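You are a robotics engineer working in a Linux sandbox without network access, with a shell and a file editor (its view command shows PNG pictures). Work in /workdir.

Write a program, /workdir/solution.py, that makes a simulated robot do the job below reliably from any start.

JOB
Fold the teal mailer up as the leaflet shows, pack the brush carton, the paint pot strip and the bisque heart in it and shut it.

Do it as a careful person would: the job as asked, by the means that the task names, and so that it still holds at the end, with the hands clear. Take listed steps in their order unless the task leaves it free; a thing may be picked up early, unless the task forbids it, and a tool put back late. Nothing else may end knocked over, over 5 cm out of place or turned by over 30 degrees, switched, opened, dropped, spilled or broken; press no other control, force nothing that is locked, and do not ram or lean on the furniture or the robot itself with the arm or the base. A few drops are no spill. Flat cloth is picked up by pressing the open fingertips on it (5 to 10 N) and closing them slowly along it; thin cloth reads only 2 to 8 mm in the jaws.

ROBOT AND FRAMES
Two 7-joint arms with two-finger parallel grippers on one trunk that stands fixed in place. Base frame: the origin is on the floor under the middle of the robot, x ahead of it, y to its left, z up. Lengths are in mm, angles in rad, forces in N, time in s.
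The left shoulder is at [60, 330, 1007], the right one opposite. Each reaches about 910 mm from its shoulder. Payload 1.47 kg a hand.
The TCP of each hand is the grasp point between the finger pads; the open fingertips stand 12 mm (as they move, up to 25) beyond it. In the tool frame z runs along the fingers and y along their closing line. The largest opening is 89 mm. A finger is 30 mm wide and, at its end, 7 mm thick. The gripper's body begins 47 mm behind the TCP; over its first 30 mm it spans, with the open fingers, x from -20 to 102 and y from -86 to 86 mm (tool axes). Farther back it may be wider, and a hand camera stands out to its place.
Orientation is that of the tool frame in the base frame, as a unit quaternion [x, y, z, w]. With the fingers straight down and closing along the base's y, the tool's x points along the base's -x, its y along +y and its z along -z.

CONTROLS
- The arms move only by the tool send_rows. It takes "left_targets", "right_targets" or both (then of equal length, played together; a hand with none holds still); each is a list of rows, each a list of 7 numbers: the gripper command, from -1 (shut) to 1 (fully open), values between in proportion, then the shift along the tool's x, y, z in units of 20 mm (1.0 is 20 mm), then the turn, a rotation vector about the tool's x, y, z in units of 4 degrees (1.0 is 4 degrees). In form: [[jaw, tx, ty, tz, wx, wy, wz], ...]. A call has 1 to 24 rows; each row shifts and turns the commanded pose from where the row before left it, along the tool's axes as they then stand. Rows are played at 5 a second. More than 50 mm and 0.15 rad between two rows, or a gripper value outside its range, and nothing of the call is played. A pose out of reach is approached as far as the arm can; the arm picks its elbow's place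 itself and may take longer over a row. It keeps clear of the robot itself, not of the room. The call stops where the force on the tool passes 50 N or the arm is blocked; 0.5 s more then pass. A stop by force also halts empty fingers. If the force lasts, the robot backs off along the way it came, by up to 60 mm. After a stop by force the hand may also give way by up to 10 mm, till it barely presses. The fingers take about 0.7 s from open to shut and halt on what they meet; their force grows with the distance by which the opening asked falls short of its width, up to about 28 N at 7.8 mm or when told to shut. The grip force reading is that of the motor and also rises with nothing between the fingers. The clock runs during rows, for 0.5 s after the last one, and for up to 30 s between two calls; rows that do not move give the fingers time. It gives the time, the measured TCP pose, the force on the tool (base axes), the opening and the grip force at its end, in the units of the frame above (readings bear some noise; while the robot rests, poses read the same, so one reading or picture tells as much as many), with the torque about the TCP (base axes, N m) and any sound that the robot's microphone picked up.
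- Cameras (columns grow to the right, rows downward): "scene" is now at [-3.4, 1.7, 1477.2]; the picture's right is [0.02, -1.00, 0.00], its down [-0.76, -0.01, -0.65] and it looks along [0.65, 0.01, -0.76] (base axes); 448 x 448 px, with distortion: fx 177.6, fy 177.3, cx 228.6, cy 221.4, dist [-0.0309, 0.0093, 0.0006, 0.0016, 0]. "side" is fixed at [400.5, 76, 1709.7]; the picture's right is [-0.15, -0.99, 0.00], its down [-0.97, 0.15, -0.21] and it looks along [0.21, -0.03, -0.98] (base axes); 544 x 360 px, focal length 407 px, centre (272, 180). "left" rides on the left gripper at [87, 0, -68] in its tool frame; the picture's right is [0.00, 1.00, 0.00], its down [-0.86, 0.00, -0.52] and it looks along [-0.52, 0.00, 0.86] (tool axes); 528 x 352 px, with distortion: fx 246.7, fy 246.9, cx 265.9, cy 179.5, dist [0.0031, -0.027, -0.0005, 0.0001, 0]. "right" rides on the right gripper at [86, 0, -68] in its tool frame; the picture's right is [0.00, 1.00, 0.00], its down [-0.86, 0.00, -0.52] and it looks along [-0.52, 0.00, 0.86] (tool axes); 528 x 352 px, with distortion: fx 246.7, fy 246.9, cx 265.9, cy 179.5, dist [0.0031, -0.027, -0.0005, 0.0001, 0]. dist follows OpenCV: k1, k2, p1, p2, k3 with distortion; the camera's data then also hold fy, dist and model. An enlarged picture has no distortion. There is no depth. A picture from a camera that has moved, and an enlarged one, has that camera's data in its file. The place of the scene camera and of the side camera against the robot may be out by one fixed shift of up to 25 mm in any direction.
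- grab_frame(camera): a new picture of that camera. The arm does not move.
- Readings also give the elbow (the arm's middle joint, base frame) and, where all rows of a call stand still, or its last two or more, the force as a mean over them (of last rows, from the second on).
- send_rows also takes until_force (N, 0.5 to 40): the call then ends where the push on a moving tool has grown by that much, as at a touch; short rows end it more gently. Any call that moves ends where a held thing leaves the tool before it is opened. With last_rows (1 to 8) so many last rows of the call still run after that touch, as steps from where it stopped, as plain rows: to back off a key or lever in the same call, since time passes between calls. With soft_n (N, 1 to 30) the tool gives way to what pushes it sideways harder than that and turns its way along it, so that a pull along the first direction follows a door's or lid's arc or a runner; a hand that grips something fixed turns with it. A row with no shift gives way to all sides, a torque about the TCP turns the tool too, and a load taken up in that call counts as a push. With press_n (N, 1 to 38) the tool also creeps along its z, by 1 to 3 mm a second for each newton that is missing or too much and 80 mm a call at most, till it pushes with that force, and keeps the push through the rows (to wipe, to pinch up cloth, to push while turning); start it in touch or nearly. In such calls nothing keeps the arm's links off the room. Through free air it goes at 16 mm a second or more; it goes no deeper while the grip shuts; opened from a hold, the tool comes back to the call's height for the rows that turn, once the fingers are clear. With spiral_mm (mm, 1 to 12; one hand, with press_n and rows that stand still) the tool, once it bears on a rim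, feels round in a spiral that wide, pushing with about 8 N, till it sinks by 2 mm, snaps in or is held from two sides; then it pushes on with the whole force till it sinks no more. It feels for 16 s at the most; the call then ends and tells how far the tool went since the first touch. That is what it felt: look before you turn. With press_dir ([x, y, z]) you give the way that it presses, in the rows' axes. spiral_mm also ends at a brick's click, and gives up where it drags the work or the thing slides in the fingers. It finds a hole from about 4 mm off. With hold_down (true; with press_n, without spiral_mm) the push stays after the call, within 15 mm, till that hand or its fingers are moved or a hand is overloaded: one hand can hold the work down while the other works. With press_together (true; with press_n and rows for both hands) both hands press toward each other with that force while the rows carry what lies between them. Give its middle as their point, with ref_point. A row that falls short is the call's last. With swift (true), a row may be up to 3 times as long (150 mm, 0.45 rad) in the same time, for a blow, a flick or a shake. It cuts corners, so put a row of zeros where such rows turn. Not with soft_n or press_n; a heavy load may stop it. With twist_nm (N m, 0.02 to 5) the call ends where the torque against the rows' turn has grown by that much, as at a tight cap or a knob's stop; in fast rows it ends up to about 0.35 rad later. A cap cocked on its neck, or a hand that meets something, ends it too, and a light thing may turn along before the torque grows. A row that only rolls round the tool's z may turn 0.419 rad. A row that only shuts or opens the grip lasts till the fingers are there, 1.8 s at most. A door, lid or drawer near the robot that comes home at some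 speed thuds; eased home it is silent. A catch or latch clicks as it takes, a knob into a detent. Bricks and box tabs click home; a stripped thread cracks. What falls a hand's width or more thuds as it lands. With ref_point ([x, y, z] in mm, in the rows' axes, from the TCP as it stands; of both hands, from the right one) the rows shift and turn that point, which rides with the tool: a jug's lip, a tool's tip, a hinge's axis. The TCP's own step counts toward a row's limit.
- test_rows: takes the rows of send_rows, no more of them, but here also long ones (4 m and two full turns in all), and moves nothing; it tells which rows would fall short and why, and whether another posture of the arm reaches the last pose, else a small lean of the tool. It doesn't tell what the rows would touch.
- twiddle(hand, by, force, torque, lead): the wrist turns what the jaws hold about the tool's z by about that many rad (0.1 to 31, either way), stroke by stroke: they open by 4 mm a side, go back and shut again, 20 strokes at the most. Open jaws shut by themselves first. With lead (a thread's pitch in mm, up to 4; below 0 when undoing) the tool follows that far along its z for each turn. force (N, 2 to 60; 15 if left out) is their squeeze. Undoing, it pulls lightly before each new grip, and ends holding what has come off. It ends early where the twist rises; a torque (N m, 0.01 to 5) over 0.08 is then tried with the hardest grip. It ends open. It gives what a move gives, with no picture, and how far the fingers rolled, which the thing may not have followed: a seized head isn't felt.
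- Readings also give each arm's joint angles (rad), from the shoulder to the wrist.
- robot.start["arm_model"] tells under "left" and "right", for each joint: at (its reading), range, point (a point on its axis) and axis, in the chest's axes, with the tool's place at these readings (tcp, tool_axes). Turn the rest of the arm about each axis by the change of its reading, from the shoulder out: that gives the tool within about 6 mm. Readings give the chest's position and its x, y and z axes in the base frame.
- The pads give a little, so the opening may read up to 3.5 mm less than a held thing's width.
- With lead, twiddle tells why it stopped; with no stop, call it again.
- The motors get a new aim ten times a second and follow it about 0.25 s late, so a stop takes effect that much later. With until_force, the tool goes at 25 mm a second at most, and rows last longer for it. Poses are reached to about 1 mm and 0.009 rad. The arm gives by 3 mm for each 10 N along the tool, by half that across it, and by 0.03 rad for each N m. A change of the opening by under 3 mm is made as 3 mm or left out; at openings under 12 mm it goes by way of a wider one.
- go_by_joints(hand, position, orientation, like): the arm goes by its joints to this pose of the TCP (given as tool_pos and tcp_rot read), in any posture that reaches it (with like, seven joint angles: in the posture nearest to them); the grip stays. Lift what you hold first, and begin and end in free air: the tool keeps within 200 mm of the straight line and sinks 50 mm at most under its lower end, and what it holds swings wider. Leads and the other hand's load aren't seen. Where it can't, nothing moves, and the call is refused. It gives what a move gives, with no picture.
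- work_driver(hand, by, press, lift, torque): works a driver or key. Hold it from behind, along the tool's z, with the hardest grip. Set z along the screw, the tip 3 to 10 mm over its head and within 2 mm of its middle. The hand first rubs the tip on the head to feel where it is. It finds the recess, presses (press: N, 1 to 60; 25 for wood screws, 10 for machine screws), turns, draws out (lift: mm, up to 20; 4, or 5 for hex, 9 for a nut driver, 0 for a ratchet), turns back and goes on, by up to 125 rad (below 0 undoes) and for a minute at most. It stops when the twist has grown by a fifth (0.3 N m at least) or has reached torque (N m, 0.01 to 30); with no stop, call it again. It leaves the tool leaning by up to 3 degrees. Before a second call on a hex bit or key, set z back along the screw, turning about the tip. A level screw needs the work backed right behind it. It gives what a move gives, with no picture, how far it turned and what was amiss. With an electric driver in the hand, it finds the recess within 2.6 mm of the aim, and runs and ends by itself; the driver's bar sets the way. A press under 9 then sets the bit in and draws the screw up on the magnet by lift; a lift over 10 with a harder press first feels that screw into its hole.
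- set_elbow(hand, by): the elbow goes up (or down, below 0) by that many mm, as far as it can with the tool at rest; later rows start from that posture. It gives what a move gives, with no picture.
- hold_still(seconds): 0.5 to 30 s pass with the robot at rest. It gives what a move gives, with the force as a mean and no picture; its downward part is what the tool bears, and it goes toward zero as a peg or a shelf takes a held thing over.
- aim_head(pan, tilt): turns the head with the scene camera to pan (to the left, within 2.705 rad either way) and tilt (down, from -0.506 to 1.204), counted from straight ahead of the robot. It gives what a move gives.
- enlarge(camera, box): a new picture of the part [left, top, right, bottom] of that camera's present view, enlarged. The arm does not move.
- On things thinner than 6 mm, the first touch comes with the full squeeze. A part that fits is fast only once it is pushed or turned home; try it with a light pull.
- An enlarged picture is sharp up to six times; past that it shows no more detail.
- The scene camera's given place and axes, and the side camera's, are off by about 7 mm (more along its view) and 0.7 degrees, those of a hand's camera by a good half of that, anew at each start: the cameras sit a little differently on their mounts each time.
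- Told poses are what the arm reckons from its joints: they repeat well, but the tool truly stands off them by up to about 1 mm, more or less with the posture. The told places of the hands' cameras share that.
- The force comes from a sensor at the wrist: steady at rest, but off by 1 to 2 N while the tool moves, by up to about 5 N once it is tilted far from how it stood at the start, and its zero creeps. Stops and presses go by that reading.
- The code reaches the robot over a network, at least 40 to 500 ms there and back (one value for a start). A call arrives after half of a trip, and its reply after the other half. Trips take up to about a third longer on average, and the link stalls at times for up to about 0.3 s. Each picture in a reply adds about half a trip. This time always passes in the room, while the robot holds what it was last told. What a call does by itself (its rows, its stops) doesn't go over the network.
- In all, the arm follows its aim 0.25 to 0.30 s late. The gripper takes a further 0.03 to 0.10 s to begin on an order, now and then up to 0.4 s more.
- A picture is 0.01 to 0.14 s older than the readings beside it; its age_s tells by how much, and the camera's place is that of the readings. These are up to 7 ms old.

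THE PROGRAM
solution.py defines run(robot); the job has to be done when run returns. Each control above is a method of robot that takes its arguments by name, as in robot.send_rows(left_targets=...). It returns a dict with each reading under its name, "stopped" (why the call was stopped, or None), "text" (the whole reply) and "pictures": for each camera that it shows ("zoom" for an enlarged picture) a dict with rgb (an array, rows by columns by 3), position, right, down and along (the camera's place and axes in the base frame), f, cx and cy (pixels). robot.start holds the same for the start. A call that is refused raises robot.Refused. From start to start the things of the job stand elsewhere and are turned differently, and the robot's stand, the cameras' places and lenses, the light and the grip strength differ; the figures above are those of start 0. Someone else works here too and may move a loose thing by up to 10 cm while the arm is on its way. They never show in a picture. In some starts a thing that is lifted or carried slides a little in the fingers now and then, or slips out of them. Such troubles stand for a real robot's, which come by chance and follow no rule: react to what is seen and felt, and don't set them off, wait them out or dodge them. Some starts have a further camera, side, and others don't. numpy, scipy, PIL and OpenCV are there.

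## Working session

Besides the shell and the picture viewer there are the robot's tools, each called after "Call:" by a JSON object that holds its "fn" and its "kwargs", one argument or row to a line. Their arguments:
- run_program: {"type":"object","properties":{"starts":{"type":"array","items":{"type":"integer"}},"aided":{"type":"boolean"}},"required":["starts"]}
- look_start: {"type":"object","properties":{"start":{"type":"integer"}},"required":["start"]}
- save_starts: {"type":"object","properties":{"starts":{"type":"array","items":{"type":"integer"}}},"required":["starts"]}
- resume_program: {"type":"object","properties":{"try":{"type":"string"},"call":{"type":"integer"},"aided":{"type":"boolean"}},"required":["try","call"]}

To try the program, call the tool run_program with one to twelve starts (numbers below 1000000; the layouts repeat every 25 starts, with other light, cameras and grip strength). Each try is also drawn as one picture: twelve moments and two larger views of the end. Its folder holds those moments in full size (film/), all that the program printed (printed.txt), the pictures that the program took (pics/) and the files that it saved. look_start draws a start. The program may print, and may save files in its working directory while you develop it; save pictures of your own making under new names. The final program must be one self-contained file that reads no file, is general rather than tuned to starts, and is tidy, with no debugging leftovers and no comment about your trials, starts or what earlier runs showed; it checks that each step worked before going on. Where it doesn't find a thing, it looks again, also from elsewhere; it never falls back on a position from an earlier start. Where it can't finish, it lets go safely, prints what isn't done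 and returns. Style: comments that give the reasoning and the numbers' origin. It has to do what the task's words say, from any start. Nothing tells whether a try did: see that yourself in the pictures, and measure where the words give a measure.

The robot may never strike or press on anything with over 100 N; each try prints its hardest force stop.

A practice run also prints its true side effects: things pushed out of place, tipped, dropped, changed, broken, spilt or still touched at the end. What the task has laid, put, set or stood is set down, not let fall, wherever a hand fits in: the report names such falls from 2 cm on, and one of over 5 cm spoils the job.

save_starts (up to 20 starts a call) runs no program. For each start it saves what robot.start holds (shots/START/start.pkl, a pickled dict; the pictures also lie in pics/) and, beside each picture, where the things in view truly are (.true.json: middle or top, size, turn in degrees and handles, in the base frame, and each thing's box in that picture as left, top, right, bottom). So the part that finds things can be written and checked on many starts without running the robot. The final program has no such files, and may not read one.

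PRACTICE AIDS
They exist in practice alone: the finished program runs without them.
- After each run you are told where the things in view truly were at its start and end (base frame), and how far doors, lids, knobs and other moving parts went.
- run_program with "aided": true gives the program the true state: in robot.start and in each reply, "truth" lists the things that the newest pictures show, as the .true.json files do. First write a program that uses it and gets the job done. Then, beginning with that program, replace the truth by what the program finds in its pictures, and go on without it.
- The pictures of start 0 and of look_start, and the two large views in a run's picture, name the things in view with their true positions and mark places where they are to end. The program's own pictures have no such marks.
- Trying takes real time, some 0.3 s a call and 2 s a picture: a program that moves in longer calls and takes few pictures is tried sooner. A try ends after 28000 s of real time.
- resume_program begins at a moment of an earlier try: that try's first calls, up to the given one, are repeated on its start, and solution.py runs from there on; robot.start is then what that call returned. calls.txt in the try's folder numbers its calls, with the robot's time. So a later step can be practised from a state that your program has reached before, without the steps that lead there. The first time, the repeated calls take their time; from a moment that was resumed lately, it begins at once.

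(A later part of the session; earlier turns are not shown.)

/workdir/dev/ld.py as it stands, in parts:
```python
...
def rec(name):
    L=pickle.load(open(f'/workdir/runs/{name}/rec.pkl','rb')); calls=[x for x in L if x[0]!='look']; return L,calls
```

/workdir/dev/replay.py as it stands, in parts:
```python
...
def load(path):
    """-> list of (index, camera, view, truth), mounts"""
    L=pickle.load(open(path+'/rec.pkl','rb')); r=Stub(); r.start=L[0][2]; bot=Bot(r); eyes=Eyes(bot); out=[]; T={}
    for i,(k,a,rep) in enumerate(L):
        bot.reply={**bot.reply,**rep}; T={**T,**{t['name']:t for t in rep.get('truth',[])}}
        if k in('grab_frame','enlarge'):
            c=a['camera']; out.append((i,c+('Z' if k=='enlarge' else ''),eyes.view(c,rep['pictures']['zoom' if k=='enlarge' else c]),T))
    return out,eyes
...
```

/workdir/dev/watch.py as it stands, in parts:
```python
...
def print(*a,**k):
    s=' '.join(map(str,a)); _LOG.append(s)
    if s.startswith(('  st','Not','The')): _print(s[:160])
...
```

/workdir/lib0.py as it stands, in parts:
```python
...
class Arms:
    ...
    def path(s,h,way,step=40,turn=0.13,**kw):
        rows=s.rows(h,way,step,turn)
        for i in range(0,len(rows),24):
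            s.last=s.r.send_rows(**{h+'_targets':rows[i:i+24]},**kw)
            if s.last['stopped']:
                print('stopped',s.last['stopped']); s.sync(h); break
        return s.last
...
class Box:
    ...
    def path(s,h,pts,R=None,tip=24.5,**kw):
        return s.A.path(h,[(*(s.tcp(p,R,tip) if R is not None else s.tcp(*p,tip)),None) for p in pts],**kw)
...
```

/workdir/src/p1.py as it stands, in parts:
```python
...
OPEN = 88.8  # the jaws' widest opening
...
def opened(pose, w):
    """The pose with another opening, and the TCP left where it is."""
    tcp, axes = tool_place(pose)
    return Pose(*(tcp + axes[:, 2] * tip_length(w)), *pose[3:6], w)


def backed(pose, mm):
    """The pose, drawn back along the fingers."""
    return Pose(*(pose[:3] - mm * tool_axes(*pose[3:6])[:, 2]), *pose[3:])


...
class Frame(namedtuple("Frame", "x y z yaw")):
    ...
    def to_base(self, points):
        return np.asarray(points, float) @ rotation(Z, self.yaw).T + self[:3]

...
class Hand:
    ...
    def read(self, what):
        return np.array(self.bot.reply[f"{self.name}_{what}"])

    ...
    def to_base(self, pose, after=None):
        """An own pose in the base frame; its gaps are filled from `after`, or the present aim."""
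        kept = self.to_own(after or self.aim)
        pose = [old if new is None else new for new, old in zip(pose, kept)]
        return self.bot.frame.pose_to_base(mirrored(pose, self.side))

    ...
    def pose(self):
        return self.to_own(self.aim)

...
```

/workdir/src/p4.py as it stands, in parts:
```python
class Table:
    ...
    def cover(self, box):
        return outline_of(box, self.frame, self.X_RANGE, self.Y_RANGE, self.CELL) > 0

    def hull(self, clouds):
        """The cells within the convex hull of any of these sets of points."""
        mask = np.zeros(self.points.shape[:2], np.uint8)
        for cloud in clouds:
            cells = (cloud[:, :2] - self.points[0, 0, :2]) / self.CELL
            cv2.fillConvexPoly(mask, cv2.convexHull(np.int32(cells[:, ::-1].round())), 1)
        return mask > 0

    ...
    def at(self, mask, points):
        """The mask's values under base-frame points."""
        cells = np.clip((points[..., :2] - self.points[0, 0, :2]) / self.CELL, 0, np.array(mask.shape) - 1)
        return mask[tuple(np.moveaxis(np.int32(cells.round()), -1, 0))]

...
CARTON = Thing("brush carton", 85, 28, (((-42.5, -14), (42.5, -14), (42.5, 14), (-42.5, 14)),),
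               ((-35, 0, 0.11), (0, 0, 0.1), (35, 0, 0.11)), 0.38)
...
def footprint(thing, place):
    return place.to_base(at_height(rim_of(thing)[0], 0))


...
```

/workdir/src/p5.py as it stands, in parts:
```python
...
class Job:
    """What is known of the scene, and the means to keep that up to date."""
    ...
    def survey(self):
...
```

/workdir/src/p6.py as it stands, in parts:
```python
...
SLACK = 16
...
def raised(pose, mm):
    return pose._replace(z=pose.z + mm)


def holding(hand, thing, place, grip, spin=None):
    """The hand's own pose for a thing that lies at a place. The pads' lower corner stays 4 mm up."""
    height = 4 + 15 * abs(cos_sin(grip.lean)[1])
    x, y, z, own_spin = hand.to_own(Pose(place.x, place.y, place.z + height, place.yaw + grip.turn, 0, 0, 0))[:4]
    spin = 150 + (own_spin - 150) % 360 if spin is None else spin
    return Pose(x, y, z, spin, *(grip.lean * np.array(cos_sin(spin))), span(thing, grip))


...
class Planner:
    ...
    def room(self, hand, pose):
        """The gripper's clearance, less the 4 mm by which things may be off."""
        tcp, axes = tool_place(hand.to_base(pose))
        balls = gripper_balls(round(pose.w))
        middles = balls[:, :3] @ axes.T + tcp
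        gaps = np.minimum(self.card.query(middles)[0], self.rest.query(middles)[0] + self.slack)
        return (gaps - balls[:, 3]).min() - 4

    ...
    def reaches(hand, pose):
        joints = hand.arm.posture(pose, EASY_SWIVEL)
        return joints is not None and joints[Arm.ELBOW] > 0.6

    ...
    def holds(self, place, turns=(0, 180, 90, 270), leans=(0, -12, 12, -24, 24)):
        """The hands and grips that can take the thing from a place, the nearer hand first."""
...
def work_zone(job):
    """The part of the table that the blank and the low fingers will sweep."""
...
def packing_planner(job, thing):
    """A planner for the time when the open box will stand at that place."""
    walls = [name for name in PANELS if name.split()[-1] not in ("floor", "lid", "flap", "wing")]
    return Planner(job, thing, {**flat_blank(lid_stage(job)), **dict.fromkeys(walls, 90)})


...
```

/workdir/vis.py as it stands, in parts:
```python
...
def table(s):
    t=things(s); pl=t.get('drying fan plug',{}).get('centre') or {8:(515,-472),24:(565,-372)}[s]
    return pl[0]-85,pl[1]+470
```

```bash
cd /workdir; cat src/p4.py; cat dev/fake.py dev/t_fake.py dev/t_right.py dev/ld.py dev/mkres.py
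```

```text
class Table:
    """The table's front and left edge, and the tall things on it (socket post, leaflet).
    The robot stands square to it. Its top is brighter than they are, and than the floor."""

    X_RANGE, Y_RANGE, CELL = (340, 1000), (-600, 600), 4
    TALL = 200  # the height up to which the hands keep off what stands on it

    def __init__(self, views, box, places):
        self.z = box["z"]
        self.frame = Frame(0, 0, self.z, 0)
        self.points = grid(self.frame, self.X_RANGE, self.Y_RANGE, self.CELL)
        xs, ys = self.points[:, 0, 0], self.points[0, :, 1]
        known = self.grown(self.cover(box), 8)
        rim = self.grown(known, 40) & ~known
        for thing, place in places.items():
            known |= self.grown(self.hull([footprint(thing, place)]), 20)
        layers = []
        for rgb, seen in (view.sample(view.rgb, self.points) for view in views):
            if (seen & rim).sum() > 300:
                light = rgb.mean(-1)
                layers.append(np.ma.array(light / np.percentile(light[seen & rim], 70), mask=~seen | known))
        light = np.ma.median(np.ma.array(layers), axis=0)  # what only one view hides drops out
        self.front = self.rise(xs, np.ma.median(light[:, abs(ys - box["y"]) < 330], axis=1), xs < box["x"])
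        near = (xs > self.front + 20) & (xs < self.front + 300)
        self.left = self.rise(ys[::-1], np.ma.median(light[near], axis=0)[::-1], ys[::-1] > box["y"] + 150)
        top = (xs[:, None] > self.front + 4) & (ys < self.left - 4)
        # A tall thing is a wide patch, shadow and all; its foot is the darker part of that.
        shade = top & (light.filled(1) < 0.9)
        patches, count = ndimage.label(self.grown(~self.grown(~shade, 16), 16))
        feet = [self.points[(patches == number + 1) & (light.filled(1) < 0.72)] for number in range(count)]
        self.taken = self.hull([foot for foot in feet if len(foot) > 100])
        self.free = top & ~self.taken & (known | ~light.mask)
        beside = self.points[self.taken & (xs[:, None] < self.front + 200) & (ys < box["y"])]
        self.right = beside[:, 1].max(initial=ys[0])  # where the free room at the front edge ends
        outline = self.points[self.taken & self.grown(~self.taken, 4)]
        self.obstacles = np.vstack([outline + z * Z for z in range(0, self.TALL + 1, 20)])

    @staticmethod
    def rise(places, light, allowed):
        """Where the light rises most, over a stretch of three cells."""
        gain = ((light[3:] - light[:-3]) * allowed[3:]).filled(0)
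        slope, first = np.diff(light.filled(0)).clip(1e-6), gain.argmax()
        return np.average((places[1:] + places[:-1])[first:first + 3] / 2, weights=slope[first:first + 3])

    def cover(self, box):
        return outline_of(box, self.frame, self.X_RANGE, self.Y_RANGE, self.CELL) > 0

    def hull(self, clouds):
        """The cells within the convex hull of any of these sets of points."""
        mask = np.zeros(self.points.shape[:2], np.uint8)
        for cloud in clouds:
            cells = (cloud[:, :2] - self.points[0, 0, :2]) / self.CELL
            cv2.fillConvexPoly(mask, cv2.convexHull(np.int32(cells[:, ::-1].round())), 1)
        return mask > 0

    def grown(self, mask, mm):
        return ndimage.distance_transform_edt(~mask) * self.CELL <= mm

    def at(self, mask, points):
        """The mask's values under base-frame points."""
        cells = np.clip((points[..., :2] - self.points[0, 0, :2]) / self.CELL, 0, np.array(mask.shape) - 1)
        return mask[tuple(np.moveaxis(np.int32(cells.round()), -1, 0))]

    def blot(self, view):
        """Mask the tall things in a view, for the leaflet's drawings are as teal as the mailer."""
        rays = view.rays()
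        hits = view.eye + rays * (view.eye[2] - self.z) / np.maximum(-rays[..., 2:], 0.01)
        view.hide(self.at(self.taken, hits) | (hits[..., 0] > self.X_RANGE[1]))


# ----------------------------------------------------------- the things to pack

# loops: the outlines of the top, X along the thing's length. spots: (x, y, warmth) of places on
# the top; warmth is (red - blue) / (red + blue). All measured on close-up pictures.
# least: the score that a match needs; the plainer the thing, the better clutter can mimic it.
Thing = namedtuple("Thing", "name length width loops spots least")
THING_HEIGHT = 16

CARTON = Thing("brush carton", 85, 28, (((-42.5, -14), (42.5, -14), (42.5, 14), (-42.5, 14)),),
               ((-35, 0, 0.11), (0, 0, 0.1), (35, 0, 0.11)), 0.38)
STRIP = Thing("paint pot strip", 76, 24,
              tuple(tuple((x + 12 * c, 12 * s) for c, s in map(cos_sin, range(0, 360, 20))) for x in (-26, 0, 26)),
              ((-26, 0, 0.4), (0, 0, 0.4), (26, 0, -0.32)), 0.25)  # a red, a yellow and a blue lid
HEART_HALF = ((2.5, -20.5), (6, -14.5), (13, -8), (20, -1), (23.5, 4.5), (24.5, 10), (23, 15.5), (18, 20.5),
              (12, 22.5), (5, 21.5))
HEART = Thing("bisque heart", 49, 45, (((0, -22.5), *HEART_HALF, (0, 18), *((-x, y) for x, y in HEART_HALF[::-1])),),
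              ((-12, 9, 0.03), (12, 9, 0.03), (0, -5, 0.03)), 0.47)
THINGS = (CARTON, STRIP, HEART)


def rim_of(thing):
    """Points all round a thing's top, 4 mm apart, and the outline's bearing at each."""
    points, bearings = [], []
    for loop in thing.loops:
        corners = np.array([*loop, loop[0]]) @ (1, 1j)
        along = np.r_[0, np.cumsum(abs(np.diff(corners)))]
        behind, here, ahead = (np.interp(np.arange(2, along[-1], 4) + d, along, corners) for d in (-1, 0, 1))
        points += zip(here.real, here.imag)
        bearings += list(np.angle(ahead - behind, deg=True))
    return np.array(points), np.array(bearings)


def footprint(thing, place):
    return place.to_base(at_height(rim_of(thing)[0], 0))


def match_thing(thing, views, middle, radius, cell, yaws):
    """The best place for a thing within a radius of a point, as (score, frame). The views are
    laid into the plane of its top, where only its top's outline is the same in all of them.
    The heart has the table's colour, so it is edges that are scored, less any wrong colour."""
    pad, count = int(46 / cell), int(radius / cell)  # no thing reaches 46 mm from its middle
    span = (-(pad + count) * cell, (pad + count) * cell)
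    points = grid(Frame(*middle[:2], middle[2] + THING_HEIGHT, 0), span, span, cell)
    edges, warmth, weight = (np.zeros(points.shape[:2], kind) for kind in (np.complex64, np.float32, np.float32))
    for view in views:
        pixel = np.linalg.norm(view.eye - middle) / view.focal[0]
        rgb, seen = view.sample(cv2.GaussianBlur(view.rgb, (0, 0), 0.4 * cell / pixel), points)
        seen = ndimage.binary_erosion(seen, iterations=2)
        blur = max(0.6, 0.6 / cell)
        logs = np.log(cv2.GaussianBlur(rgb, (0, 0), blur) + 0.05)
        slopes = (cv2.Sobel(logs, -1, 0, 1) + 1j * cv2.Sobel(logs, -1, 1, 0)) * blur / 8
        strength = np.linalg.norm(slopes, axis=-1)
        crest = strength / (cv2.dilate(strength, np.ones((3, 3))) + 1e-6)
        # Squaring doubles an edge's angle: dark-to-light equals light-to-dark, and clutter cancels.
        # Beyond a step of a few per cent its strength hardly counts.
        edges -= seen * crest * (slopes ** 2).sum(-1) / (strength ** 2 + 0.02 ** 2)
        red, _, blue = cv2.split(cv2.blur(rgb, (int(10 / cell),) * 2))
        warmth += seen * (red - blue) / (red + blue + 0.01)
        weight += seen
    edges, warmth = edges / (weight + 0.1), warmth / (weight + 0.1)
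    rim, bearings = rim_of(thing)
    sides = [np.flatnonzero(np.round(bearings / 90) % 4 == side) for side in range(4)]

    def moved(image, point):
        i, j = np.int32(np.round(point / cell)) + pad
        return image[i:i + 2 * count + 1, j:j + 2 * count + 1]

    best = (-np.inf,)
    for yaw in yaws:
        turn = rotation(Z, yaw)[:2, :2]
        backwards = np.complex64(np.exp(-2j * np.radians(bearings + yaw)))
        shares = [sum(moved(edges, turn @ rim[i]) * backwards[i] for i in side).real / len(side) for side in sides]
        score = np.prod(np.maximum(shares, 0), axis=0) ** 0.25  # asks for all four sides; a long edge gives two
        score -= sum(abs(moved(warmth, turn @ spot[:2]) - spot[2]) for spot in thing.spots) / 2
        i, j = np.unravel_index(score.argmax(), score.shape)
        best = max(best, (score[i, j], Frame(*points[i + pad, j + pad, :2], middle[2], yaw)))
    return best


def find_thing(thing, views, middle, radius):
    """Where a thing lies within a radius of a point, on something as high as that point; or None.
    The views differ by a few mm, which blurs their sum, so the fine match is made in each alone."""
    _, rough = match_thing(thing, views, middle, radius, 2, range(-180, 180, 6))
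    score, place = max(match_thing(thing, [view], rough[:3], 6, 0.5, rough.yaw + np.arange(-7, 8)) for view in views)
    return place if score > thing.least else None
def wrist_gap(A,q,edge,z,d,r):
    tcp,tool,P,ax=A.forward(np.array(q)); a=ax[5]; u=unit(np.cross(a,[0.3,0.2,1])); v=np.cross(a,u); t=np.linspace(0,2*np.pi,48)
    ring=np.outer(np.cos(t),u)*r+np.outer(np.sin(t),v)*r
    pts=np.vstack([P[5]+s*a+ring for s in np.linspace(-d,40,8)])
    dx=edge-pts[:,0]; dz=pts[:,2]-z
    return np.where((dx>0)&(dz>0),np.hypot(dx,dz),np.maximum(dx,dz)).min()
"""dev: kinematic stand-in for the robot. exec after the program's source."""
import pickle,sys,inspect
sys.path.insert(0,'/workdir')
import chk
from vis import things as true_things, table as true_table
def lsq_track(arm,j,p,R):
    for _ in range(8):
        t,Q,pts,ax=arm.forward(j); e=np.r_[(p-t)/1000,Rotation.from_matrix(R@Q.T).as_rotvec()]; J=np.vstack([np.cross(ax,t-pts).T/1000,ax.T])
        if np.abs(e).max()<1e-4: break
        d=J.T@np.linalg.solve(J@J.T+1e-5*np.eye(6),e); j=np.clip(j+d*min(1,0.3/np.abs(d).max()),arm.low+0.02,arm.high-0.02); j[3]=max(j[3],0.5)
    return j
import os; TRACE=os.environ.get('TRACE','')
FLATP=grid(Frame(0,0,1.5,0),(-104,240),(-204,204),5).reshape(-1,3); PAN=MAILER.label_at(FLATP); FLATP=FLATP[PAN>=0]; PAN=PAN[PAN>=0]
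class Fake:
    thing=None
    class Refused(Exception): pass
    def __init__(s,n):
        s.start=pickle.load(open(f'/workdir/shots/{n}/start.pkl','rb')); s.T=true_things(n); s.start['truth']=list(s.T.values()); s.edge,s.yc=true_table(n)
        H=('left','right'); s.arm={h:Arm(s.start,h) for h in H}
        s.p={h:np.array(s.start[h+'_tool_pos'],float) for h in H}; s.R={h:Rotation.from_quat(s.start[h+'_tcp_rot']).as_matrix() for h in H}
        s.w={h:88.8 for h in H}; s.j={h:np.array(s.start[h+'_joint angles']) for h in H}; s.t=0; s.n=0; s.notes={}; s.grip=None; s.watch=None
    def rep(s,stop=None):
        s.n+=1; r={'stopped':stop,'text':'heard: click','pictures':{},'time':s.t}
        for h in s.p:
            w=s.grip(h,s.w[h]) if s.grip else s.w[h]
            r.update({h+'_tool_pos':s.p[h].tolist(),h+'_tcp_rot':Rotation.from_matrix(s.R[h]).as_quat().tolist(),h+'_force':[0,0,0],h+'_grip_width':w,h+'_joint angles':list(s.j[h]),h+'_gripper_force':0})
        return r
    def where(s):
        f=sys._getframe(); skip={'post2','rep','wait','hold_still','rest','where','note','step','send_rows','go_by_joints','call','play','move','go','both','jump','steer','press_on','lift_off','sweep','fly','touch_down','g','<genexpr>','<lambda>','watch'}
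        while f.f_code.co_name in skip: f=f.f_back
        return f'{f.f_code.co_name}:{f.f_lineno}'
    def note(s,h,what,v):
        k=(s.where(),h[0],what); s.notes[k]=min(s.notes.get(k,1e9),v)
    def pts(s,h): return np.vstack(list(chk.hand(s.w[h]).values()))@s.R[h].T+s.p[h]
    def step(s,h):
        a=s.arm[h]; j=s.j[h]; t,_,P,AX=a.forward(j); e=np.linalg.norm(t-s.p[h])
        if e>8: s.note(h,'UNREACH',-e)
        m=np.minimum(j-a.low,a.high-j)
        for i in range(7):
            if m[i]<0.2: s.note(h,f'J{i+1}',m[i])
        if j[3]<0.65: s.note(h,'J4straight',j[3])
        if np.linalg.norm(P[5]-P[0])<256: s.note(h,'NEAR',np.linalg.norm(P[5]-P[0]))
        Q=s.pts(h); lo=np.array([s.edge+33,s.yc-470,750]); hi=np.array([s.edge+137,s.yc-400,922])
        d=np.linalg.norm(np.maximum(np.maximum(lo-Q,Q-hi),0),axis=1).min()
        if d<25: s.note(h,'POST',d)
        knee=P[5]+AX[4]*((P[3]-P[5])@AX[4]); A=np.vstack([np.linspace(P[3],knee,4),np.linspace(knee,P[5],16)]); rad=np.r_[[105]*4,np.interp(np.linspace(0,342,16),(0,110,200,342),(105,105,70,60))]
        d=(np.linalg.norm(np.maximum(np.maximum(lo-A,A-hi),0),axis=1)-rad).min()
        if d<25: s.note(h,'ARMPOST',d)
        if P[5][2]<900:
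            g=min(wrist_gap(a,j,s.edge,750,*m) for m in((30,67.5),(70,34.5),(90,26)))
            if g<20: s.note(h,'WRIST',g)
        on=(Q[:,0]>s.edge)&(Q[:,1]<s.yc+320)
        if on.any() and Q[on,2].min()<749: s.note(h,'TABLE',Q[on,2].min()-750) if Q[on,2].min()<747 else None
        o='left' if h=='right' else 'right'
        if np.linalg.norm(s.p[h]-s.p[o])<330:
            d=chk.cKDTree(s.pts(o)[::5]).query(Q[::5])[0].min()
            if d<20: s.note(h,'HANDS',d)
        job=getattr(s,'job',None)
        if job:
            fn=s.where().split(':')[0]; Qs=Q[::3]
            if any(f.function in('jump','fetch','withdraw','put_in_box','look_in_box','rest') for f in inspect.stack(0)):
                turns,shifts=panel_places(job.box); card=(turns[PAN]@FLATP[...,None])[...,0]+shifts[PAN]
                d=cKDTree(card).query(Qs)[0].min()
                if d<12 and fn not in('put_in_box','put_down','set_down') or d<4: s.note(h,'BOX',d)
            for th,pl in job.places.items():
                if fn in('fetch','withdraw') and th is s.thing: continue
                low=Qs[Qs[:,2]<790]
                if len(low):
                    d=cKDTree(np.vstack([footprint(th,pl)+z*Z for z in(2,9,16)])).query(low)[0].min()
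                    if d<12: s.note(h,'ITEM'+th.name[0:2],d)
            d=(s.edge+400-Q[:,0])[(Q[:,1]>s.yc-240)&(Q[:,1]<s.yc+120)&(Q[:,2]<1000)]
            if len(d) and d.min()<15: s.note(h,'LEAF',d.min())
    def send_rows(s,**k):
        rows={h:k[h+'_targets'] for h in s.p if h+'_targets' in k}; N=len(next(iter(rows.values()))); assert 0<N<=24; s.t+=0.7
        for i in range(N):
            for h in rows:
                r=np.array(rows[h][i]); a=np.radians(np.linalg.norm(r[4:])*4); roll=np.linalg.norm(r[1:6])<1e-3
                assert np.linalg.norm(r[1:4])*20<=50 and a<=(0.419 if roll else 0.15) and abs(r[0])<=1,(r,s.where())
                s.p[h]=s.p[h]+s.R[h]@r[1:4]*20; s.R[h]=s.R[h]@rotation(r[4:],4); s.w[h]=(r[0]+1)*44.4
                s.j[h]=lsq_track(s.arm[h],s.j[h],s.p[h],s.R[h])
            s.t+=0.2
            low=min(s.pts(h)[:,2].min() for h in rows); fn=s.where().split(':')[0]
            if 'until_force' in k and fn not in('fetch','put_down') and (low<750.5 or (i>=0.7*N-1 and fn[:4]!='drag' and fn!='set_down') or (fn=='set_down' and i>=2)): return s.rep(f'stopped in row {i+1}: touch, as was asked')
            for h in rows: s.step(h)
        if TRACE:
            for h in rows:
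                if h[0] in TRACE: __builtins__.print(f'{s.where():22s}',h[0],np.round(s.j[h],2),'sw %.0f'%s.arm[h].swivel(s.arm[h].forward(s.j[h])[2])[0],np.round(s.p[h]))
        return s.rep()
    def go_by_joints(s,hand,position,orientation,like):
        h=hand; j0=s.j[h]; sw=any(f.function=='steer' for f in inspect.stack(0)); p0=s.p[h]
        for j in np.linspace(j0,like,7)[1:]:
            s.j[h]=j; s.p[h],s.R[h]=s.arm[h].forward(j)[:2]; s.step(h)
            d=np.linalg.norm(np.linspace(p0,position,20)-s.p[h],axis=1).min()
            if sw and d>30: s.note(h,'SWING',-d)
        if TRACE and h[0] in TRACE: __builtins__.print(f'{s.where():22s}',h[0],np.round(like,2),'jump',np.round(position))
        s.p[h]=np.array(position); s.R[h]=Rotation.from_quat(orientation).as_matrix(); s.t+=1.5; return s.rep()
    def hold_still(s,seconds): s.t+=seconds; return s.rep()
    def aim_head(s,pan,tilt): return s.rep()
    def grab_frame(s,camera): return {'stopped':None,'text':'','pictures':{camera:s.start['pictures'][camera]}}
    def enlarge(s,camera,box): return {'stopped':None,'text':'','pictures':{'zoom':s.start['pictures'][camera]}}
    def report(s):
        by={}
        for (w,h,what),v in s.notes.items(): by.setdefault(w,[]).append(f'{h}:{what}={v:.2f}' if what[0]=='J' else f'{h}:{what}={v:.0f}')
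        return ' | '.join(w+' '+' '.join(v) for w,v in by.items())
"""dev: whole program on the kinematic stand-in, with perfect perception"""
import sys,time,traceback
import faulthandler,os; faulthandler.dump_traceback_later(int(os.environ.get("TO",3000)),exit=True)
for p in '1234567': exec(compile(open(f'/workdir/src/p{p}.py').read(),f'p{p}','exec'))
exec(open('/workdir/dev/fake.py').read())
def fake_table(F,box):
    t=Table.__new__(Table); t.z=750; t.frame=Frame(0,0,750,0); t.points=grid(t.frame,t.X_RANGE,t.Y_RANGE,t.CELL); xs,ys=t.points[:,0,0],t.points[0,:,1]
    t.front,t.left,t.right=F.edge,F.yc+320,F.yc-374; e,yc=F.edge,F.yc
    t.taken=t.hull([np.array([(e+5,yc-374),(e+150,yc-374),(e+170,yc-600),(e+5,yc-600)]),np.array([(e+405,yc-250),(e+405,yc+130),(1000,yc+150),(1000,yc-270)])])
    t.free=(xs[:,None]>t.front+4)&(ys<t.left-4)&~t.taken
    o=t.points[t.taken&t.grown(~t.taken,4)]; t.obstacles=np.vstack([o+z*Z for z in range(0,201,20)]); return t
def post2(self,pose,swivel,orig=Arm.posture):
    j=orig(self,pose,swivel)
    if j is None and sys._getframe(1).f_code.co_name=="steer": CUR[0].note("l" if self.shoulder[1]>0 else "r","NOPOSTURE",swivel)
    return j
Arm.posture=post2; CUR=[None]
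def play(n):
    F=CUR[0]=Fake(n); log=[]; G=globals(); st={'w':None}
    def survey(job):
        m=F.T['teal mailer']; job.box=flat_blank(Frame(*m['centre'][:2],750,wrap(m['yaw']+90))); job.table=fake_table(F,job.box); F.job=job
        job.places={th:Frame(*F.T[th.name]['centre'][:2],750,F.T[th.name]['yaw']) for th in THINGS if th.name in F.T}
        job.bot.frame=Frame(*frame_of(job.box).to_base([60,0,0]),0)
        for sp in (450,):
            for h in job.hands: h.fly(Pose(-60,190,LOOK_HEIGHT,sp,0,0,OPEN))
    def look(job,expected=()): job.box.update(expected); job.bot.frame=frame_of(job.box)
    Job.survey=survey; Job.look=look; Eyes.grab=lambda s,c:None
    def ft(thing,views,middle,radius): return st['at']
    G['find_thing']=ft
    def carry2(job,thing,plan,orig=G.setdefault('carry0',fetch)):
        F.thing=thing; st['goal']=plan.goal; st['w']=span(thing,plan.grip); st['h']=plan.hand.name; st['at']=job.places[thing]
        log.append(f"{thing.name.split()[-1]}:{plan.hand.name[0]}{plan.grip.turn}/{plan.grip.lean}"+('>box' if sys._getframe(1).f_code.co_name=='put_in_box' else f'>({plan.goal.x-F.edge:.0f},{plan.goal.y-F.yc:.0f})'))
        return orig(job,thing,plan)
    def put2(hand,thing,place,grip,orig=G.setdefault('put0',put_down)):
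        orig(hand,thing,place,grip); st['w']=None; st['at']=place
    G['fetch']=carry2; G['put_down']=put2
    F.grip=lambda h,w: max(w,st['w']) if st['w'] and h==st['h'] else max(w,7 if F.where().startswith('pinch_wing') else 3)
    G['print']=lambda *a:(log.append(' '.join(map(str,a))) if a[0][0] in ' N' else None)
    t=time.time()
    try: run(F)
    except Exception: traceback.print_exc()
    del G['print']; print(n,f'E{F.edge} yc{F.yc} t={F.t:.0f} cpu={time.time()-t:.0f}',*log,'\n     ',F.report(),flush=True)
for n in map(int,sys.argv[1:]): play(n)
"""dev: right stage alone on the kinematic stand-in; margins for variants"""
import sys,os
src={p:open(f'/workdir/src/p{p}.py').read() for p in '1234567'}
for p in '1234567': exec(compile(src[p],f'p{p}','exec'))
exec(open('/workdir/dev/fake.py').read())
_t=open('/workdir/dev/t_fake.py').read(); exec(_t[_t.index('def fake_table'):_t.index('def post2')])
class F2(Fake):
    def step(s,h):
        a=s.arm[h]; j=s.j[h]; t,_,P,AX=a.forward(j); fn=s.where().split(':')[0]
        def note(k,v): 
            if v<s.best.get(k,(1e9,))[0]: s.best[k]=(v,s.where())
        m=np.minimum(j-a.low,a.high-j); note(h[0]+'J',m.min()*100)
        note(h[0]+'reach',-np.linalg.norm(t-s.p[h])); note(h[0]+'J4',j[3]*100); note(h[0]+'near',np.linalg.norm(P[5]-P[0]))
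        if P[5][2]<950: note(h[0]+'wrist',min(wrist_gap(a,j,s.edge,750,*m) for m in((30,67.5),(70,34.5),(90,26))))
        if h=='right':
            lo=np.array([s.edge+33,s.yc-470,750]); hi=np.array([s.edge+137,s.yc-400,922])
            knee=P[5]+AX[4]*((P[3]-P[5])@AX[4]); A=np.linspace(knee,P[5],24); rad=np.interp(np.linspace(0,342,24),(0,110,200,342),(105,105,70,60))
            note('post',(np.linalg.norm(np.maximum(np.maximum(lo-A,A-hi),0),axis=1)-rad).min())
def trial(n,sw,depth,room=490,yaw=-34,least=160,full=False):
    F=F2(n); F.best={}; job=Job(F); job.table=fake_table(F,None)
    Job.look=lambda job,expected=():(job.box.update(expected),setattr(job.bot,'frame',frame_of(job.box)))
    G=globals(); ss=G.setdefault('ss0',side_stage)
    G['side_stage']=lambda job,hand: ss(job,hand) if hand is job.left else job.stage(max(job.table.front+110,depth),room,yaw,least)
    st=Hand.steer if not hasattr(Hand,'st0') else Hand.st0; Hand.st0=st
    Hand.steer=lambda self,swivel,pose=Pose(): st(self,sw if self.side<0 and sys._getframe(1).f_code.co_name=='come_low' else swivel,pose)
    F.grip=lambda h,w:max(w,3)
    job.box={**flat_blank(side_stage(job,job.left)),'back':82,'front':81}; job.bot.frame=frame_of(job.box); job.go_home()
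    for h in job.hands: job.rest(h)
    F.best={}
    fold_front_ear(job,job.right); fold_back_ear(job,job.right); b=dict(F.best); F.best={}
    out=' '.join(f"{k}={b[k][0]:.0f}"+(f"@{b[k][1].split('_')[-2][0] if '_' in b[k][1] else ''}{b[k][1].split(':')[1]}" if k in('rwrist','post') else '') for k in('rwrist','post','rJ','rnear','rJ4','rreach','lJ','lnear'))
    if full:
        fold_side_wall(job,job.right); b=F.best
        out+=' || '+' '.join(f"{k}={b[k][0]:.0f}" for k in('rwrist','post','rJ','rnear','rJ4','rreach','lJ','lnear') if k in b)
    return f'E{F.edge} yc{F.yc:4.0f} sw{sw} x{depth} room{room} yaw{yaw}: '+out
if __name__=='__main__':
    from multiprocessing import Pool
    cases=eval(sys.argv[1])
    def one(c):
        try: return trial(*c)
        except Failed as e: return f'{c} FAILED {e}'
    with Pool(os.cpu_count()) as p: print('\n'.join(p.map(one,cases)))
for p in '1234567': exec(compile(open(f'/workdir/src/p{p}.py').read(),f'p{p}','exec'))
import pickle,glob
np.set_printoptions(suppress=True,linewidth=200)
def rec(name):
    L=pickle.load(open(f'/workdir/runs/{name}/rec.pkl','rb')); calls=[x for x in L if x[0]!='look']; return L,calls
"""mkres.py RUN CALL exp.py : solution.py that resumes with a rebuilt Job and runs exp(job)"""
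import sys,base64,zlib
exec(open('/workdir/dev/ld.py').read())
name,call,exp=sys.argv[1],int(sys.argv[2]),sys.argv[3]
L,C=rec(name); n=0; table=None; look=None; after=None
for k,a,r in L:
    if k=='look':
        if n<=call: look=a
        elif after is None: after=a
    else: n+=1
s=C[0][2]
class Play:
    class Refused(Exception): pass
    start=s; i=0
    def __getattr__(self,k):
        def g(**a):
            Play.i+=1; assert C[Play.i][0]==k,(k,Play.i,C[Play.i][0]); return C[Play.i][2]
        return g
j=Job(Play()); j.survey(); table=dict(vars(j.table),frame=tuple(j.table.frame))
state=dict(start={k:s[k] for k in('arm_model','chest axes','chest position')},scene=s['pictures']['scene']['position'],table=table,box=(after or look)['box'],mounts=look['mounts'])
rd=next(C[i][2] for i in range(call,0,-1) if 'left_tool_pos' in C[i][2]); state['read']={k:v for k,v in rd.items() if k!='pictures'}
blob=base64.b64encode(zlib.compress(pickle.dumps(state))).decode()
out=''.join(open(f'/workdir/src/p{p}.py').read() for p in '1234567')+open('/workdir/dev/rec.py').read()+open('/workdir/dev/watch.py').read()
out+=f'''
import base64,zlib
_S=_pk.loads(zlib.decompress(base64.b64decode("{blob}")))
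def say(*a): _print(*a); _LOG.append(' '.join(map(str,a)))
def state(hand,tag=''):
    F=hand.read('force')@rotation(Z,hand.bot.frame.yaw); F[1]*=hand.side
    say(tag,np.round(hand.true_pose,1).tolist(),'F',np.round(F,1).tolist(),'clicks',hand.bot.clicks)
def truth(job,*names):
    T={{}}
    for c in('scene','left','right'): T.update({{t['name']:t for t in job.bot.call('grab_frame',camera=c).get('truth',[])}})
    say('   truth',{{n:round(T['teal mailer '+TN[n]]['now']) for n in names if 'teal mailer '+TN[n] in T}})
def run(robot):
    robot=Rec(robot)
    robot.start={{**_S['read'],**robot.start,**_S['start'],'pictures':{{'scene':{{'position':_S['scene']}}}}}}
    job=Job(robot); job.box=dict(_S['box']); job.eyes.mounts=_S['mounts']
    job.table=Table.__new__(Table); vars(job.table).update(_S['table']); job.table.frame=Frame(*job.table.frame)
    job.bot.frame=frame_of(job.box); job.eyes.overview=job.eyes.grab('scene')
    for h in job.hands:
        roll=np.degrees(h.read('joint angles')[6])+330
        h.aim=Pose(spin=roll if h.side>0 else 360-roll,w=h.width); h.sync()
    try: exp(job)
    finally: open('log.txt','w').write('\\n'.join(_LOG)+'\\n'); robot.save()
'''+open(exp).read()
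open('/workdir/solution.py','w').write(out); compile(out,'s','exec'); print('ok',len(out))
```

```bash
cd /workdir; ls runs | grep 059; cat runs/059_start81/printed.txt | head -30; cat > dev/t81.py <<'E'
import sys,time
exec(open('/workdir/dev/ld.py').read())
def surveyed(name):
    L,C=rec(name); s=C[0][2]
    class Play:
        class Refused(Exception): pass
        start=s; i=0
        def __getattr__(self,k):
            def g(**a):
                Play.i+=1; assert C[Play.i][0]==k,(k,Play.i,C[Play.i][0]); return C[Play.i][2]
            return g
    j=Job(Play()); j.survey(); return j,C,Play
if __name__=='__main__':
  for name in sys.argv[1:]:
    j,C,Play=surveyed(name)
    print(name,'front',j.table.front,'left',j.table.left,'right',j.table.right,{k:round(j.box[k]) for k in('x','y','yaw')})
    zone=work_zone(j)
    for th,pl in j.places.items():
        pn=packing_planner(j,th)
        hs={}
        for pn.slack in (0,SLACK): hs[pn.slack]=[(h.name[0],g.turn,g.lean) for h,g,_ in pn.holds(pl)]
        print(' ',th.name,np.round(pl),'zone',j.table.at(zone,footprint(th,pl)).any(),hs)
    import matplotlib; 
E
sed -i '$ d' dev/t81.py; export OMP_NUM_THREADS=1 OPENBLAS_NUM_THREADS=1; python3 dev/t81.py 059_start81 056_start31
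```

```text
059_start75
059_start78
059_start79
059_start81
059_start86
059_start89
059_start90
059_start91
059_start92
059_start93
059_start94
059_start97
  starting over, as there is no way to set the brush carton aside
  starting over, as there is no way to set the brush carton aside
  starting over, as there is no way to set the brush carton aside
  starting over, as there is no way to set the brush carton aside
  starting over, as there is no way to set the brush carton aside
  starting over, as there is no way to set the brush carton aside
Not done: make room for the work; lift the back wall; fold the back wall up; lift the front wall; fold the front wall up; fold the left front ear in; fold the l
059_start81 front 430.2594635567748 left 419.92028868194814 right -280.0 {'x': 575, 'y': 114, 'yaw': -35}
  brush carton [ 756. -226.  749.  112.] zone False {0: [], 16: []}
  paint pot strip [532. 318. 749.  97.] zone True {0: [('l', 0, 0), ('l', 0, -12), ('l', 0, 12), ('l', 0, 24), ('l', 180, 0), ('l', 180, -12), ('l', 180, 12), ('l', 180, -24)], 16: [('l', 0, 0), ('l', 0, -12), ('l', 0, 12), ('l', 0, 24), ('l', 180, 0), ('l', 180, -12), ('l', 180, 12), ('l', 180, -24)]}
  bisque heart [ 649. -131.  749. -107.] zone False {0: [('r', 0, 0), ('r', 0, -12), ('r', 0, -24), ('r', 90, 0), ('r', 90, -12), ('r', 90, -24), ('r', 180, 0), ('r', 180, -12), ('r', 180, 12), ('r', 180, -24), ('r', 180, 24), ('r', 270, 0), ('r', 270, -12), ('r', 270, 12), ('r', 270, 24), ('r', 45, 0), ('r', 45, -12), ('r', 45, 12), ('r', 45, -24), ('r', 45, 24), ('r', 135, 0), ('r', 135, -12), ('r', 135, 12), ('r', 135, -24), ('r', 225, 0), ('r', 225, -12), ('r', 225, 12), ('r', 225, -24), ('r', 225, 24), ('r', 315, 12), ('r', 315, 24), ('l', 0, -24), ('l', 90, -12), ('l', 90, -24), ('l', 180, 24), ('l',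 270, 12), ('l', 270, 24), ('l', 45, -12), ('l', 45, -24), ('l', 135, -24), ('l', 315, 24)], 16: [('r', 0, 0), ('r', 0, -12), ('r', 0, 12), ('r', 0, -24), ('r', 90, 0), ('r', 90, -12), ('r', 90, 12), ('r', 90, -24), ('r', 180, 0), ('r', 180, -12), ('r', 180, 12), ('r', 180, -24), ('r', 180, 24), ('r', 270, 0), ('r', 270, -12), ('r', 270, 12), ('r', 270, 24), ('r', 45, 0), ('r', 45, -12), ('r', 45, 12), ('r', 45, -24), ('r', 45, 24), ('r', 135, 0), ('r', 135, -12), ('r', 135, 12), ('r', 135, -24), ('r', 225, 0), ('r', 225, -12), ('r', 225, 12), ('r', 225, -24), ('r', 225, 24), ('r', 315, 12), ('r', 315, 24), ('l', 0, -24), ('l', 90, -12), ('l', 90, -24), ('l', 180, 24), ('l', 270, 12), ('l', 270, 24), ('l', 45, -12), ('l', 45, -24), ('l', 135, -24), ('l', 315, 24)]}
056_start31 front 431.99549611514334 left 417.48235529388796 right -280.0 {'x': 577, 'y': 112, 'yaw': -35}
  brush carton [ 758. -226.  750.  112.] zone False {0: [], 16: [('r', 0, 24), ('r', 180, -24), ('r', 90, 24)]}
  paint pot strip [533. 315. 750.  96.] zone True {0: [('l', 0, 0), ('l', 0, -12), ('l', 0, 12), ('l', 0, 24), ('l', 180, 0), ('l', 180, -12), ('l', 180, 12), ('l', 180, -24)], 16: [('l', 0, 0), ('l', 0, -12), ('l', 0, 12), ('l', 0, 24), ('l', 180, 0), ('l', 180, -12), ('l', 180, 12), ('l', 180, -24)]}
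  bisque heart [ 652. -131.  750. -107.] zone False {0: [('r', 0, 0), ('r', 0, -12), ('r', 0, -24), ('r', 90, 0), ('r', 90, -12), ('r', 90, -24), ('r', 180, 0), ('r', 180, -12), ('r', 180, 12), ('r', 180, -24), ('r', 180, 24), ('r', 270, 0), ('r', 270, -12), ('r', 270, 12), ('r', 270, 24), ('r', 45, 0), ('r', 45, -12), ('r', 45, 12), ('r', 45, -24), ('r', 45, 24), ('r', 135, 0), ('r', 135, -12), ('r', 135, 12), ('r', 135, -24), ('r', 225, 0), ('r', 225, -12), ('r', 225, 12), ('r', 225, -24), ('r', 225, 24), ('r', 315, 12), ('r', 315, 24), ('l', 0, -24), ('l', 90, -12), ('l', 90, -24), ('l', 180, 24), ('l', 270, 12), ('l', 270, 24), ('l', 45, -12), ('l', 45, -24), ('l', 135, -24), ('l', 315, 24)], 16: [('r', 0, 0), ('r', 0, -12), ('r', 0, 12), ('r', 0, -24), ('r', 90, 0), ('r', 90, -12), ('r', 90, 12), ('r', 90, -24), ('r', 180, 0), ('r', 180, -12), ('r', 180, 12), ('r', 180, -24), ('r', 180, 24), ('r', 270, 0), ('r', 270, -12), ('r', 270, 12), ('r', 270, 24), ('r', 45, 0), ('r', 45, -12), ('r', 45, 12), ('r', 45, -24), ('r', 45, 24), ('r', 135, 0), ('r', 135, -12), ('r', 135, 12), ('r', 135, -24), ('r', 225, 0), ('r', 225, -12), ('r', 225, 12), ('r', 225, -24), ('r', 225, 24), ('r', 315, 12), ('r', 315, 24), ('l', 0, -24), ('l', 90, -12), ('l', 90, -24), ('l', 180, 24), ('l', 270, 12), ('l', 270, 24), ('l', 45, -12), ('l', 45, -24), ('l', 135, -24), ('l', 315, 24)]}
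```

```bash
cd /workdir; cat > dev/t81b.py <<'E'
import sys
sys.argv=sys.argv[:1]; __name__='x'
exec(open('/workdir/dev/t81.py').read())
j,C,Play=surveyed('059_start81'); t=j.table
img=np.zeros((*t.taken.shape,3),np.uint8); img[t.free]=(200,200,200); img[t.taken]=(80,80,200); img[work_zone(j)&~t.taken]=(200,160,100); img[t.cover(j.box)]=(160,160,0)
for th,pl in j.places.items(): img[t.hull([footprint(th,pl)])]=(0,0,0)
img=cv2.resize(img[::-1,::-1],None,fx=3,fy=3,interpolation=0)
sc=C[0][2]['pictures']['scene']['rgb']; sc=cv2.resize(sc[120:330,80:400],None,fx=2.8,fy=2.8)[:,:,::-1]
H=np.zeros((img.shape[0]+sc.shape[0],max(img.shape[1],sc.shape[1]),3),np.uint8); H[:img.shape[0],:img.shape[1]]=img; H[img.shape[0]:,:sc.shape[1]]=sc
cv2.imwrite('/tmp/t81.png',H)
pn=packing_planner(j,CARTON); pl=j.places[CARTON]; pn.slack=0
for g in itertools.starmap(Grip,itertools.product((0,180,90,270),(0,-12,12,-24,24,-36,36))):
    h=j.right; pose=holding(h,CARTON,pl,g); wide=opened(pose,min(OPEN,pose.w+20))
    print(g,round(pose.spin),[round(pn.room(h,p)) for p in (wide, backed(wide, 50), raised(wide, 50), raised(wide, 110))],[pn.reaches(h,h.to_base(p)) for p in (backed(wide,50),pose)])
E
export OMP_NUM_THREADS=1 OPENBLAS_NUM_THREADS=1; python3 dev/t81b.py
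```

```text
Grip(turn=0, lean=0) 248 [-18, -23, -23, -23] [np.True_, np.True_]
Grip(turn=0, lean=-12) 248 [-34, -37, -33, -19] [False, np.True_]
Grip(turn=0, lean=12) 248 [-20, -22, -25, -25] [np.True_, np.True_]
Grip(turn=0, lean=-24) 248 [-44, -44, -40, -30] [False, False]
Grip(turn=0, lean=24) 248 [-13, -7, -16, -16] [np.True_, np.True_]
Grip(turn=0, lean=-36) 248 [-40, -40, -48, -31] [False, False]
Grip(turn=0, lean=36) 248 [-9, 2, -8, -8] [np.True_, np.True_]
Grip(turn=180, lean=0) 428 [-21, -23, -23, -23] [np.True_, np.True_]
Grip(turn=180, lean=-12) 428 [-20, -22, -25, -25] [np.True_, np.True_]
Grip(turn=180, lean=12) 428 [-34, -37, -33, -19] [False, np.True_]
Grip(turn=180, lean=-24) 428 [-13, -7, -16, -16] [np.True_, np.True_]
Grip(turn=180, lean=24) 428 [-44, -44, -40, -30] [False, False]
Grip(turn=180, lean=-36) 428 [-9, 2, -8, -8] [np.True_, np.True_]
Grip(turn=180, lean=36) 428 [-40, -40, -48, -31] [False, False]
Grip(turn=90, lean=0) 158 [-8, -8, -8, -2] [False, False]
Grip(turn=90, lean=-12) 158 [-38, -39, -33, -18] [False, False]
Grip(turn=90, lean=12) 158 [9, 8, 10, 10] [False, False]
Grip(turn=90, lean=-24) 158 [-43, -47, -45, -30] [False, False]
Grip(turn=90, lean=24) 158 [4, -17, 2, 2] [np.True_, np.True_]
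Grip(turn=90, lean=-36) 158 [-47, -33, -40, -37] [False, False]
Grip(turn=90, lean=36) 158 [-16, -34, -6, -6] [np.True_, np.True_]
Grip(turn=270, lean=0) 338 [-23, -25, -25, -6] [np.True_, np.True_]
Grip(turn=270, lean=-12) 338 [-22, -26, -23, -15] [np.True_, np.True_]
Grip(turn=270, lean=12) 338 [-38, -39, -33, -18] [False, False]
Grip(turn=270, lean=-24) 338 [-32, -13, -29, 1] [np.True_, np.True_]
Grip(turn=270, lean=24) 338 [-43, -47, -45, -30] [False, False]
Grip(turn=270, lean=-36) 338 [-16, -16, 1, 13] [np.True_, np.True_]
Grip(turn=270, lean=36) 338 [-47, -33, -40, -37] [False, False]
```

View /tmp/t81.png

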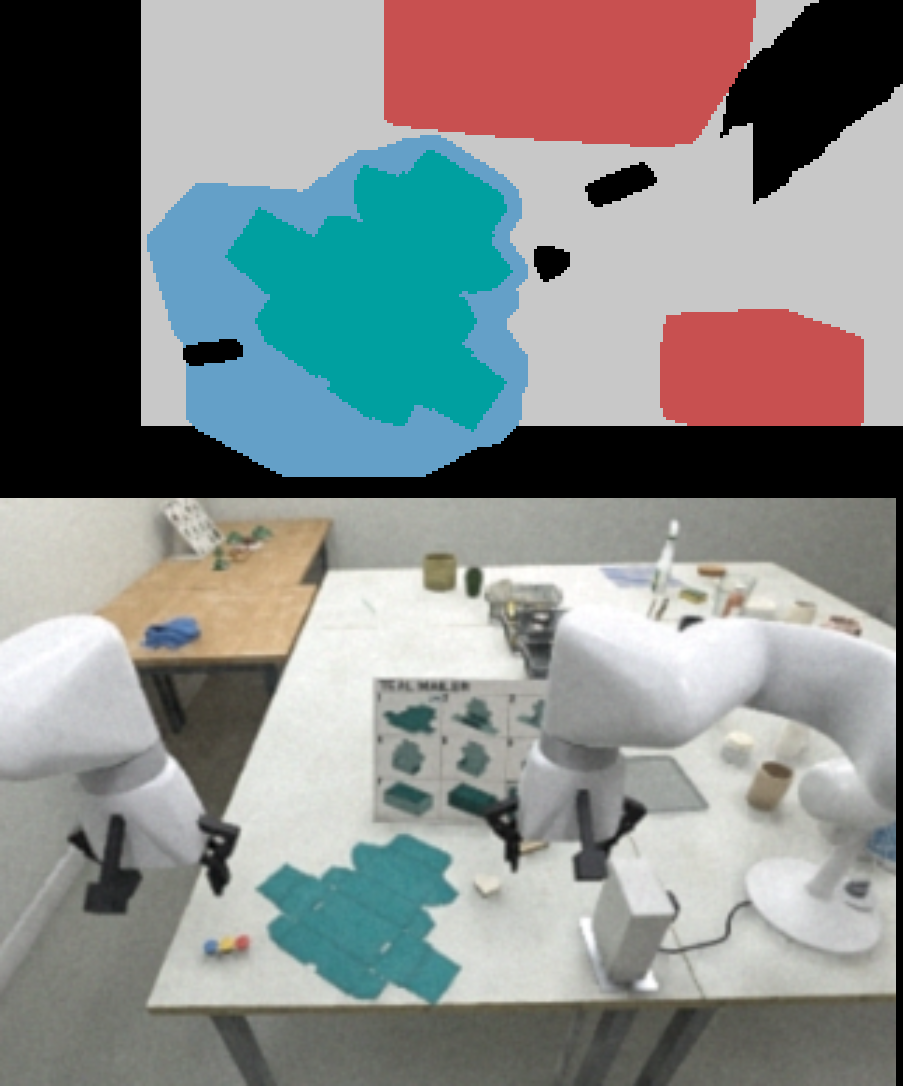

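```bash
cd /workdir; cat > dev/t81c.py <<'E'
import sys
sys.argv=sys.argv[:1]; __name__='x'
exec(open('/workdir/dev/t81.py').read())
import os
from multiprocessing import Pool
def one(name):
    try: j,C,Play=surveyed(name)
    except Exception as e: return f'{name} {e!r}'
    t=j.table; T={x['name']:x for x in C[0][2].get('truth',[])}
    lf=[v for k,v in T.items() if 'leaflet' in k]
    P=t.points[t.taken&(t.points[...,0]>t.front+300)]
    out=f"{name} front {t.front:.0f} "+(str({k:np.round(v).tolist() for k,v in lf[0].items() if k in('centre','size','yaw','top')}) if lf else '-')
    ys=np.linspace(P[:,1].min()+20,P[:,1].max()-20,5)
    out+=' hull '+' '.join(f"({P[abs(P[:,1]-y)<6][:,0].min(initial=9999)-t.front:.0f},{y:.0f})" for y in ys)
    return out
names=sorted(n for n in os.listdir('runs') if n[:3] in('059',) and os.path.exists(f'runs/{n}/rec.pkl'))
with Pool(8) as p: print('\n'.join(p.map(one,names)))
E
export OMP_NUM_THREADS=1 OPENBLAS_NUM_THREADS=1; nproc; python3 dev/t81c.py; python3 -c "
import json;d=json.load(open('/workdir/shots/6/pics/'+[f for f in __import__('os').listdir('/workdir/shots/6/pics') if 'scene.true' in f][0]));print([ (t['name'],t.get('centre'),t.get('size'),t.get('yaw')) for t in (d if isinstance(d,list) else d.get('things',d)) if 'mailer' not in t['name']])"
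```

```text
1
[('brush carton', [756.0, -226.0, 758.0], [85.0, 28.0, 16.0], 111.0), ('paint pot strip', [533.0, 317.0, 758.0], [76.0, 24.0, 16.0], 97.0), ('bisque heart', [651.0, -131.0, 758.0], [49.0, 45.0, 16.0], -107.0), ('drying fan plug', [515.0, -372.0, 865.0], [36.0, 40.0, 43.0], 0.0)]Traceback (most recent call last):
  File "/workdir/dev/t81c.py", line 17, in <module>
    with Pool(8) as p: print('\n'.join(p.map(one,names)))
                                       ~~~~~^^^^^^^^^^^
    return self._map_async(func, iterable, mapstar, chunksize).get()
           ~~~~~~~~~~~~~~~~~~~~~~~~~~~~~~~~~~~~~~~~~~~~~~~~~~~~~~~^^
    raise self._value
    put(task)
    ~~~^^^^^^
    self._send_bytes(_ForkingPickler.dumps(obj))
                     ~~~~~~~~~~~~~~~~~~~~~^^^^^
    cls(buf, protocol).dump(obj)
    ~~~~~~~~~~~~~~~~~~~~~~~^^^^^
_pickle.PicklingError: Can't pickle <function one at 0x7f3582693740>: import of module 'x' failed
```

```bash
cd /workdir; sed -i 's/^with Pool(8).*/for n in names: print(one(n))/' dev/t81c.py; export OMP_NUM_THREADS=1 OPENBLAS_NUM_THREADS=1; python3 dev/t81c.py; ls runs/059_start81/pics | head -20
```

```text
059_start75 front 480 - hull (368,-212) (352,-112) (368,-12) (388,88) (408,188)
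059_start78 front 430 - hull (530,-564) (418,-359) (378,-154) (398,51) (454,256)
059_start79 front 430 - hull (530,-540) (9569,-349) (418,-158) (402,33) (394,224)
059_start81 front 430 - hull (470,-384) (378,-271) (386,-158) (394,-45) (406,68)
059_start86 front 431 - hull (541,-504) (9568,-347) (397,-190) (401,-33) (417,124)
059_start89 front 431 - hull (421,-288) (413,-185) (413,-82) (413,21) (417,124)
059_start90 front 432 - hull (428,-580) (9567,-416) (416,-252) (404,-88) (400,76)
059_start91 front 433 - hull (535,-480) (9566,-299) (415,-118) (411,63) (459,244)
059_start92 front 431 - hull (541,-556) (417,-375) (409,-194) (417,-13) (429,168)
059_start93 front 430 - hull (414,-580) (414,-447) (414,-314) (418,-181) (422,-48)
059_start94 front 482 - hull (414,-552) (9517,-389) (410,-226) (414,-63) (426,100)
059_start97 front 431 - hull (537,-460) (9568,-258) (413,-56) (385,146) (437,348)
000_left.json
000_left.png
000_right.json
000_right.png
000_scene.json
000_scene.png
000_side.json
000_side.png
002_scene.json
002_scene.png
006_left.json
006_left.png
007_right.json
007_right.png
011_left.json
011_left.png
012_right.json
012_right.png
016_left.json
016_left.png
```

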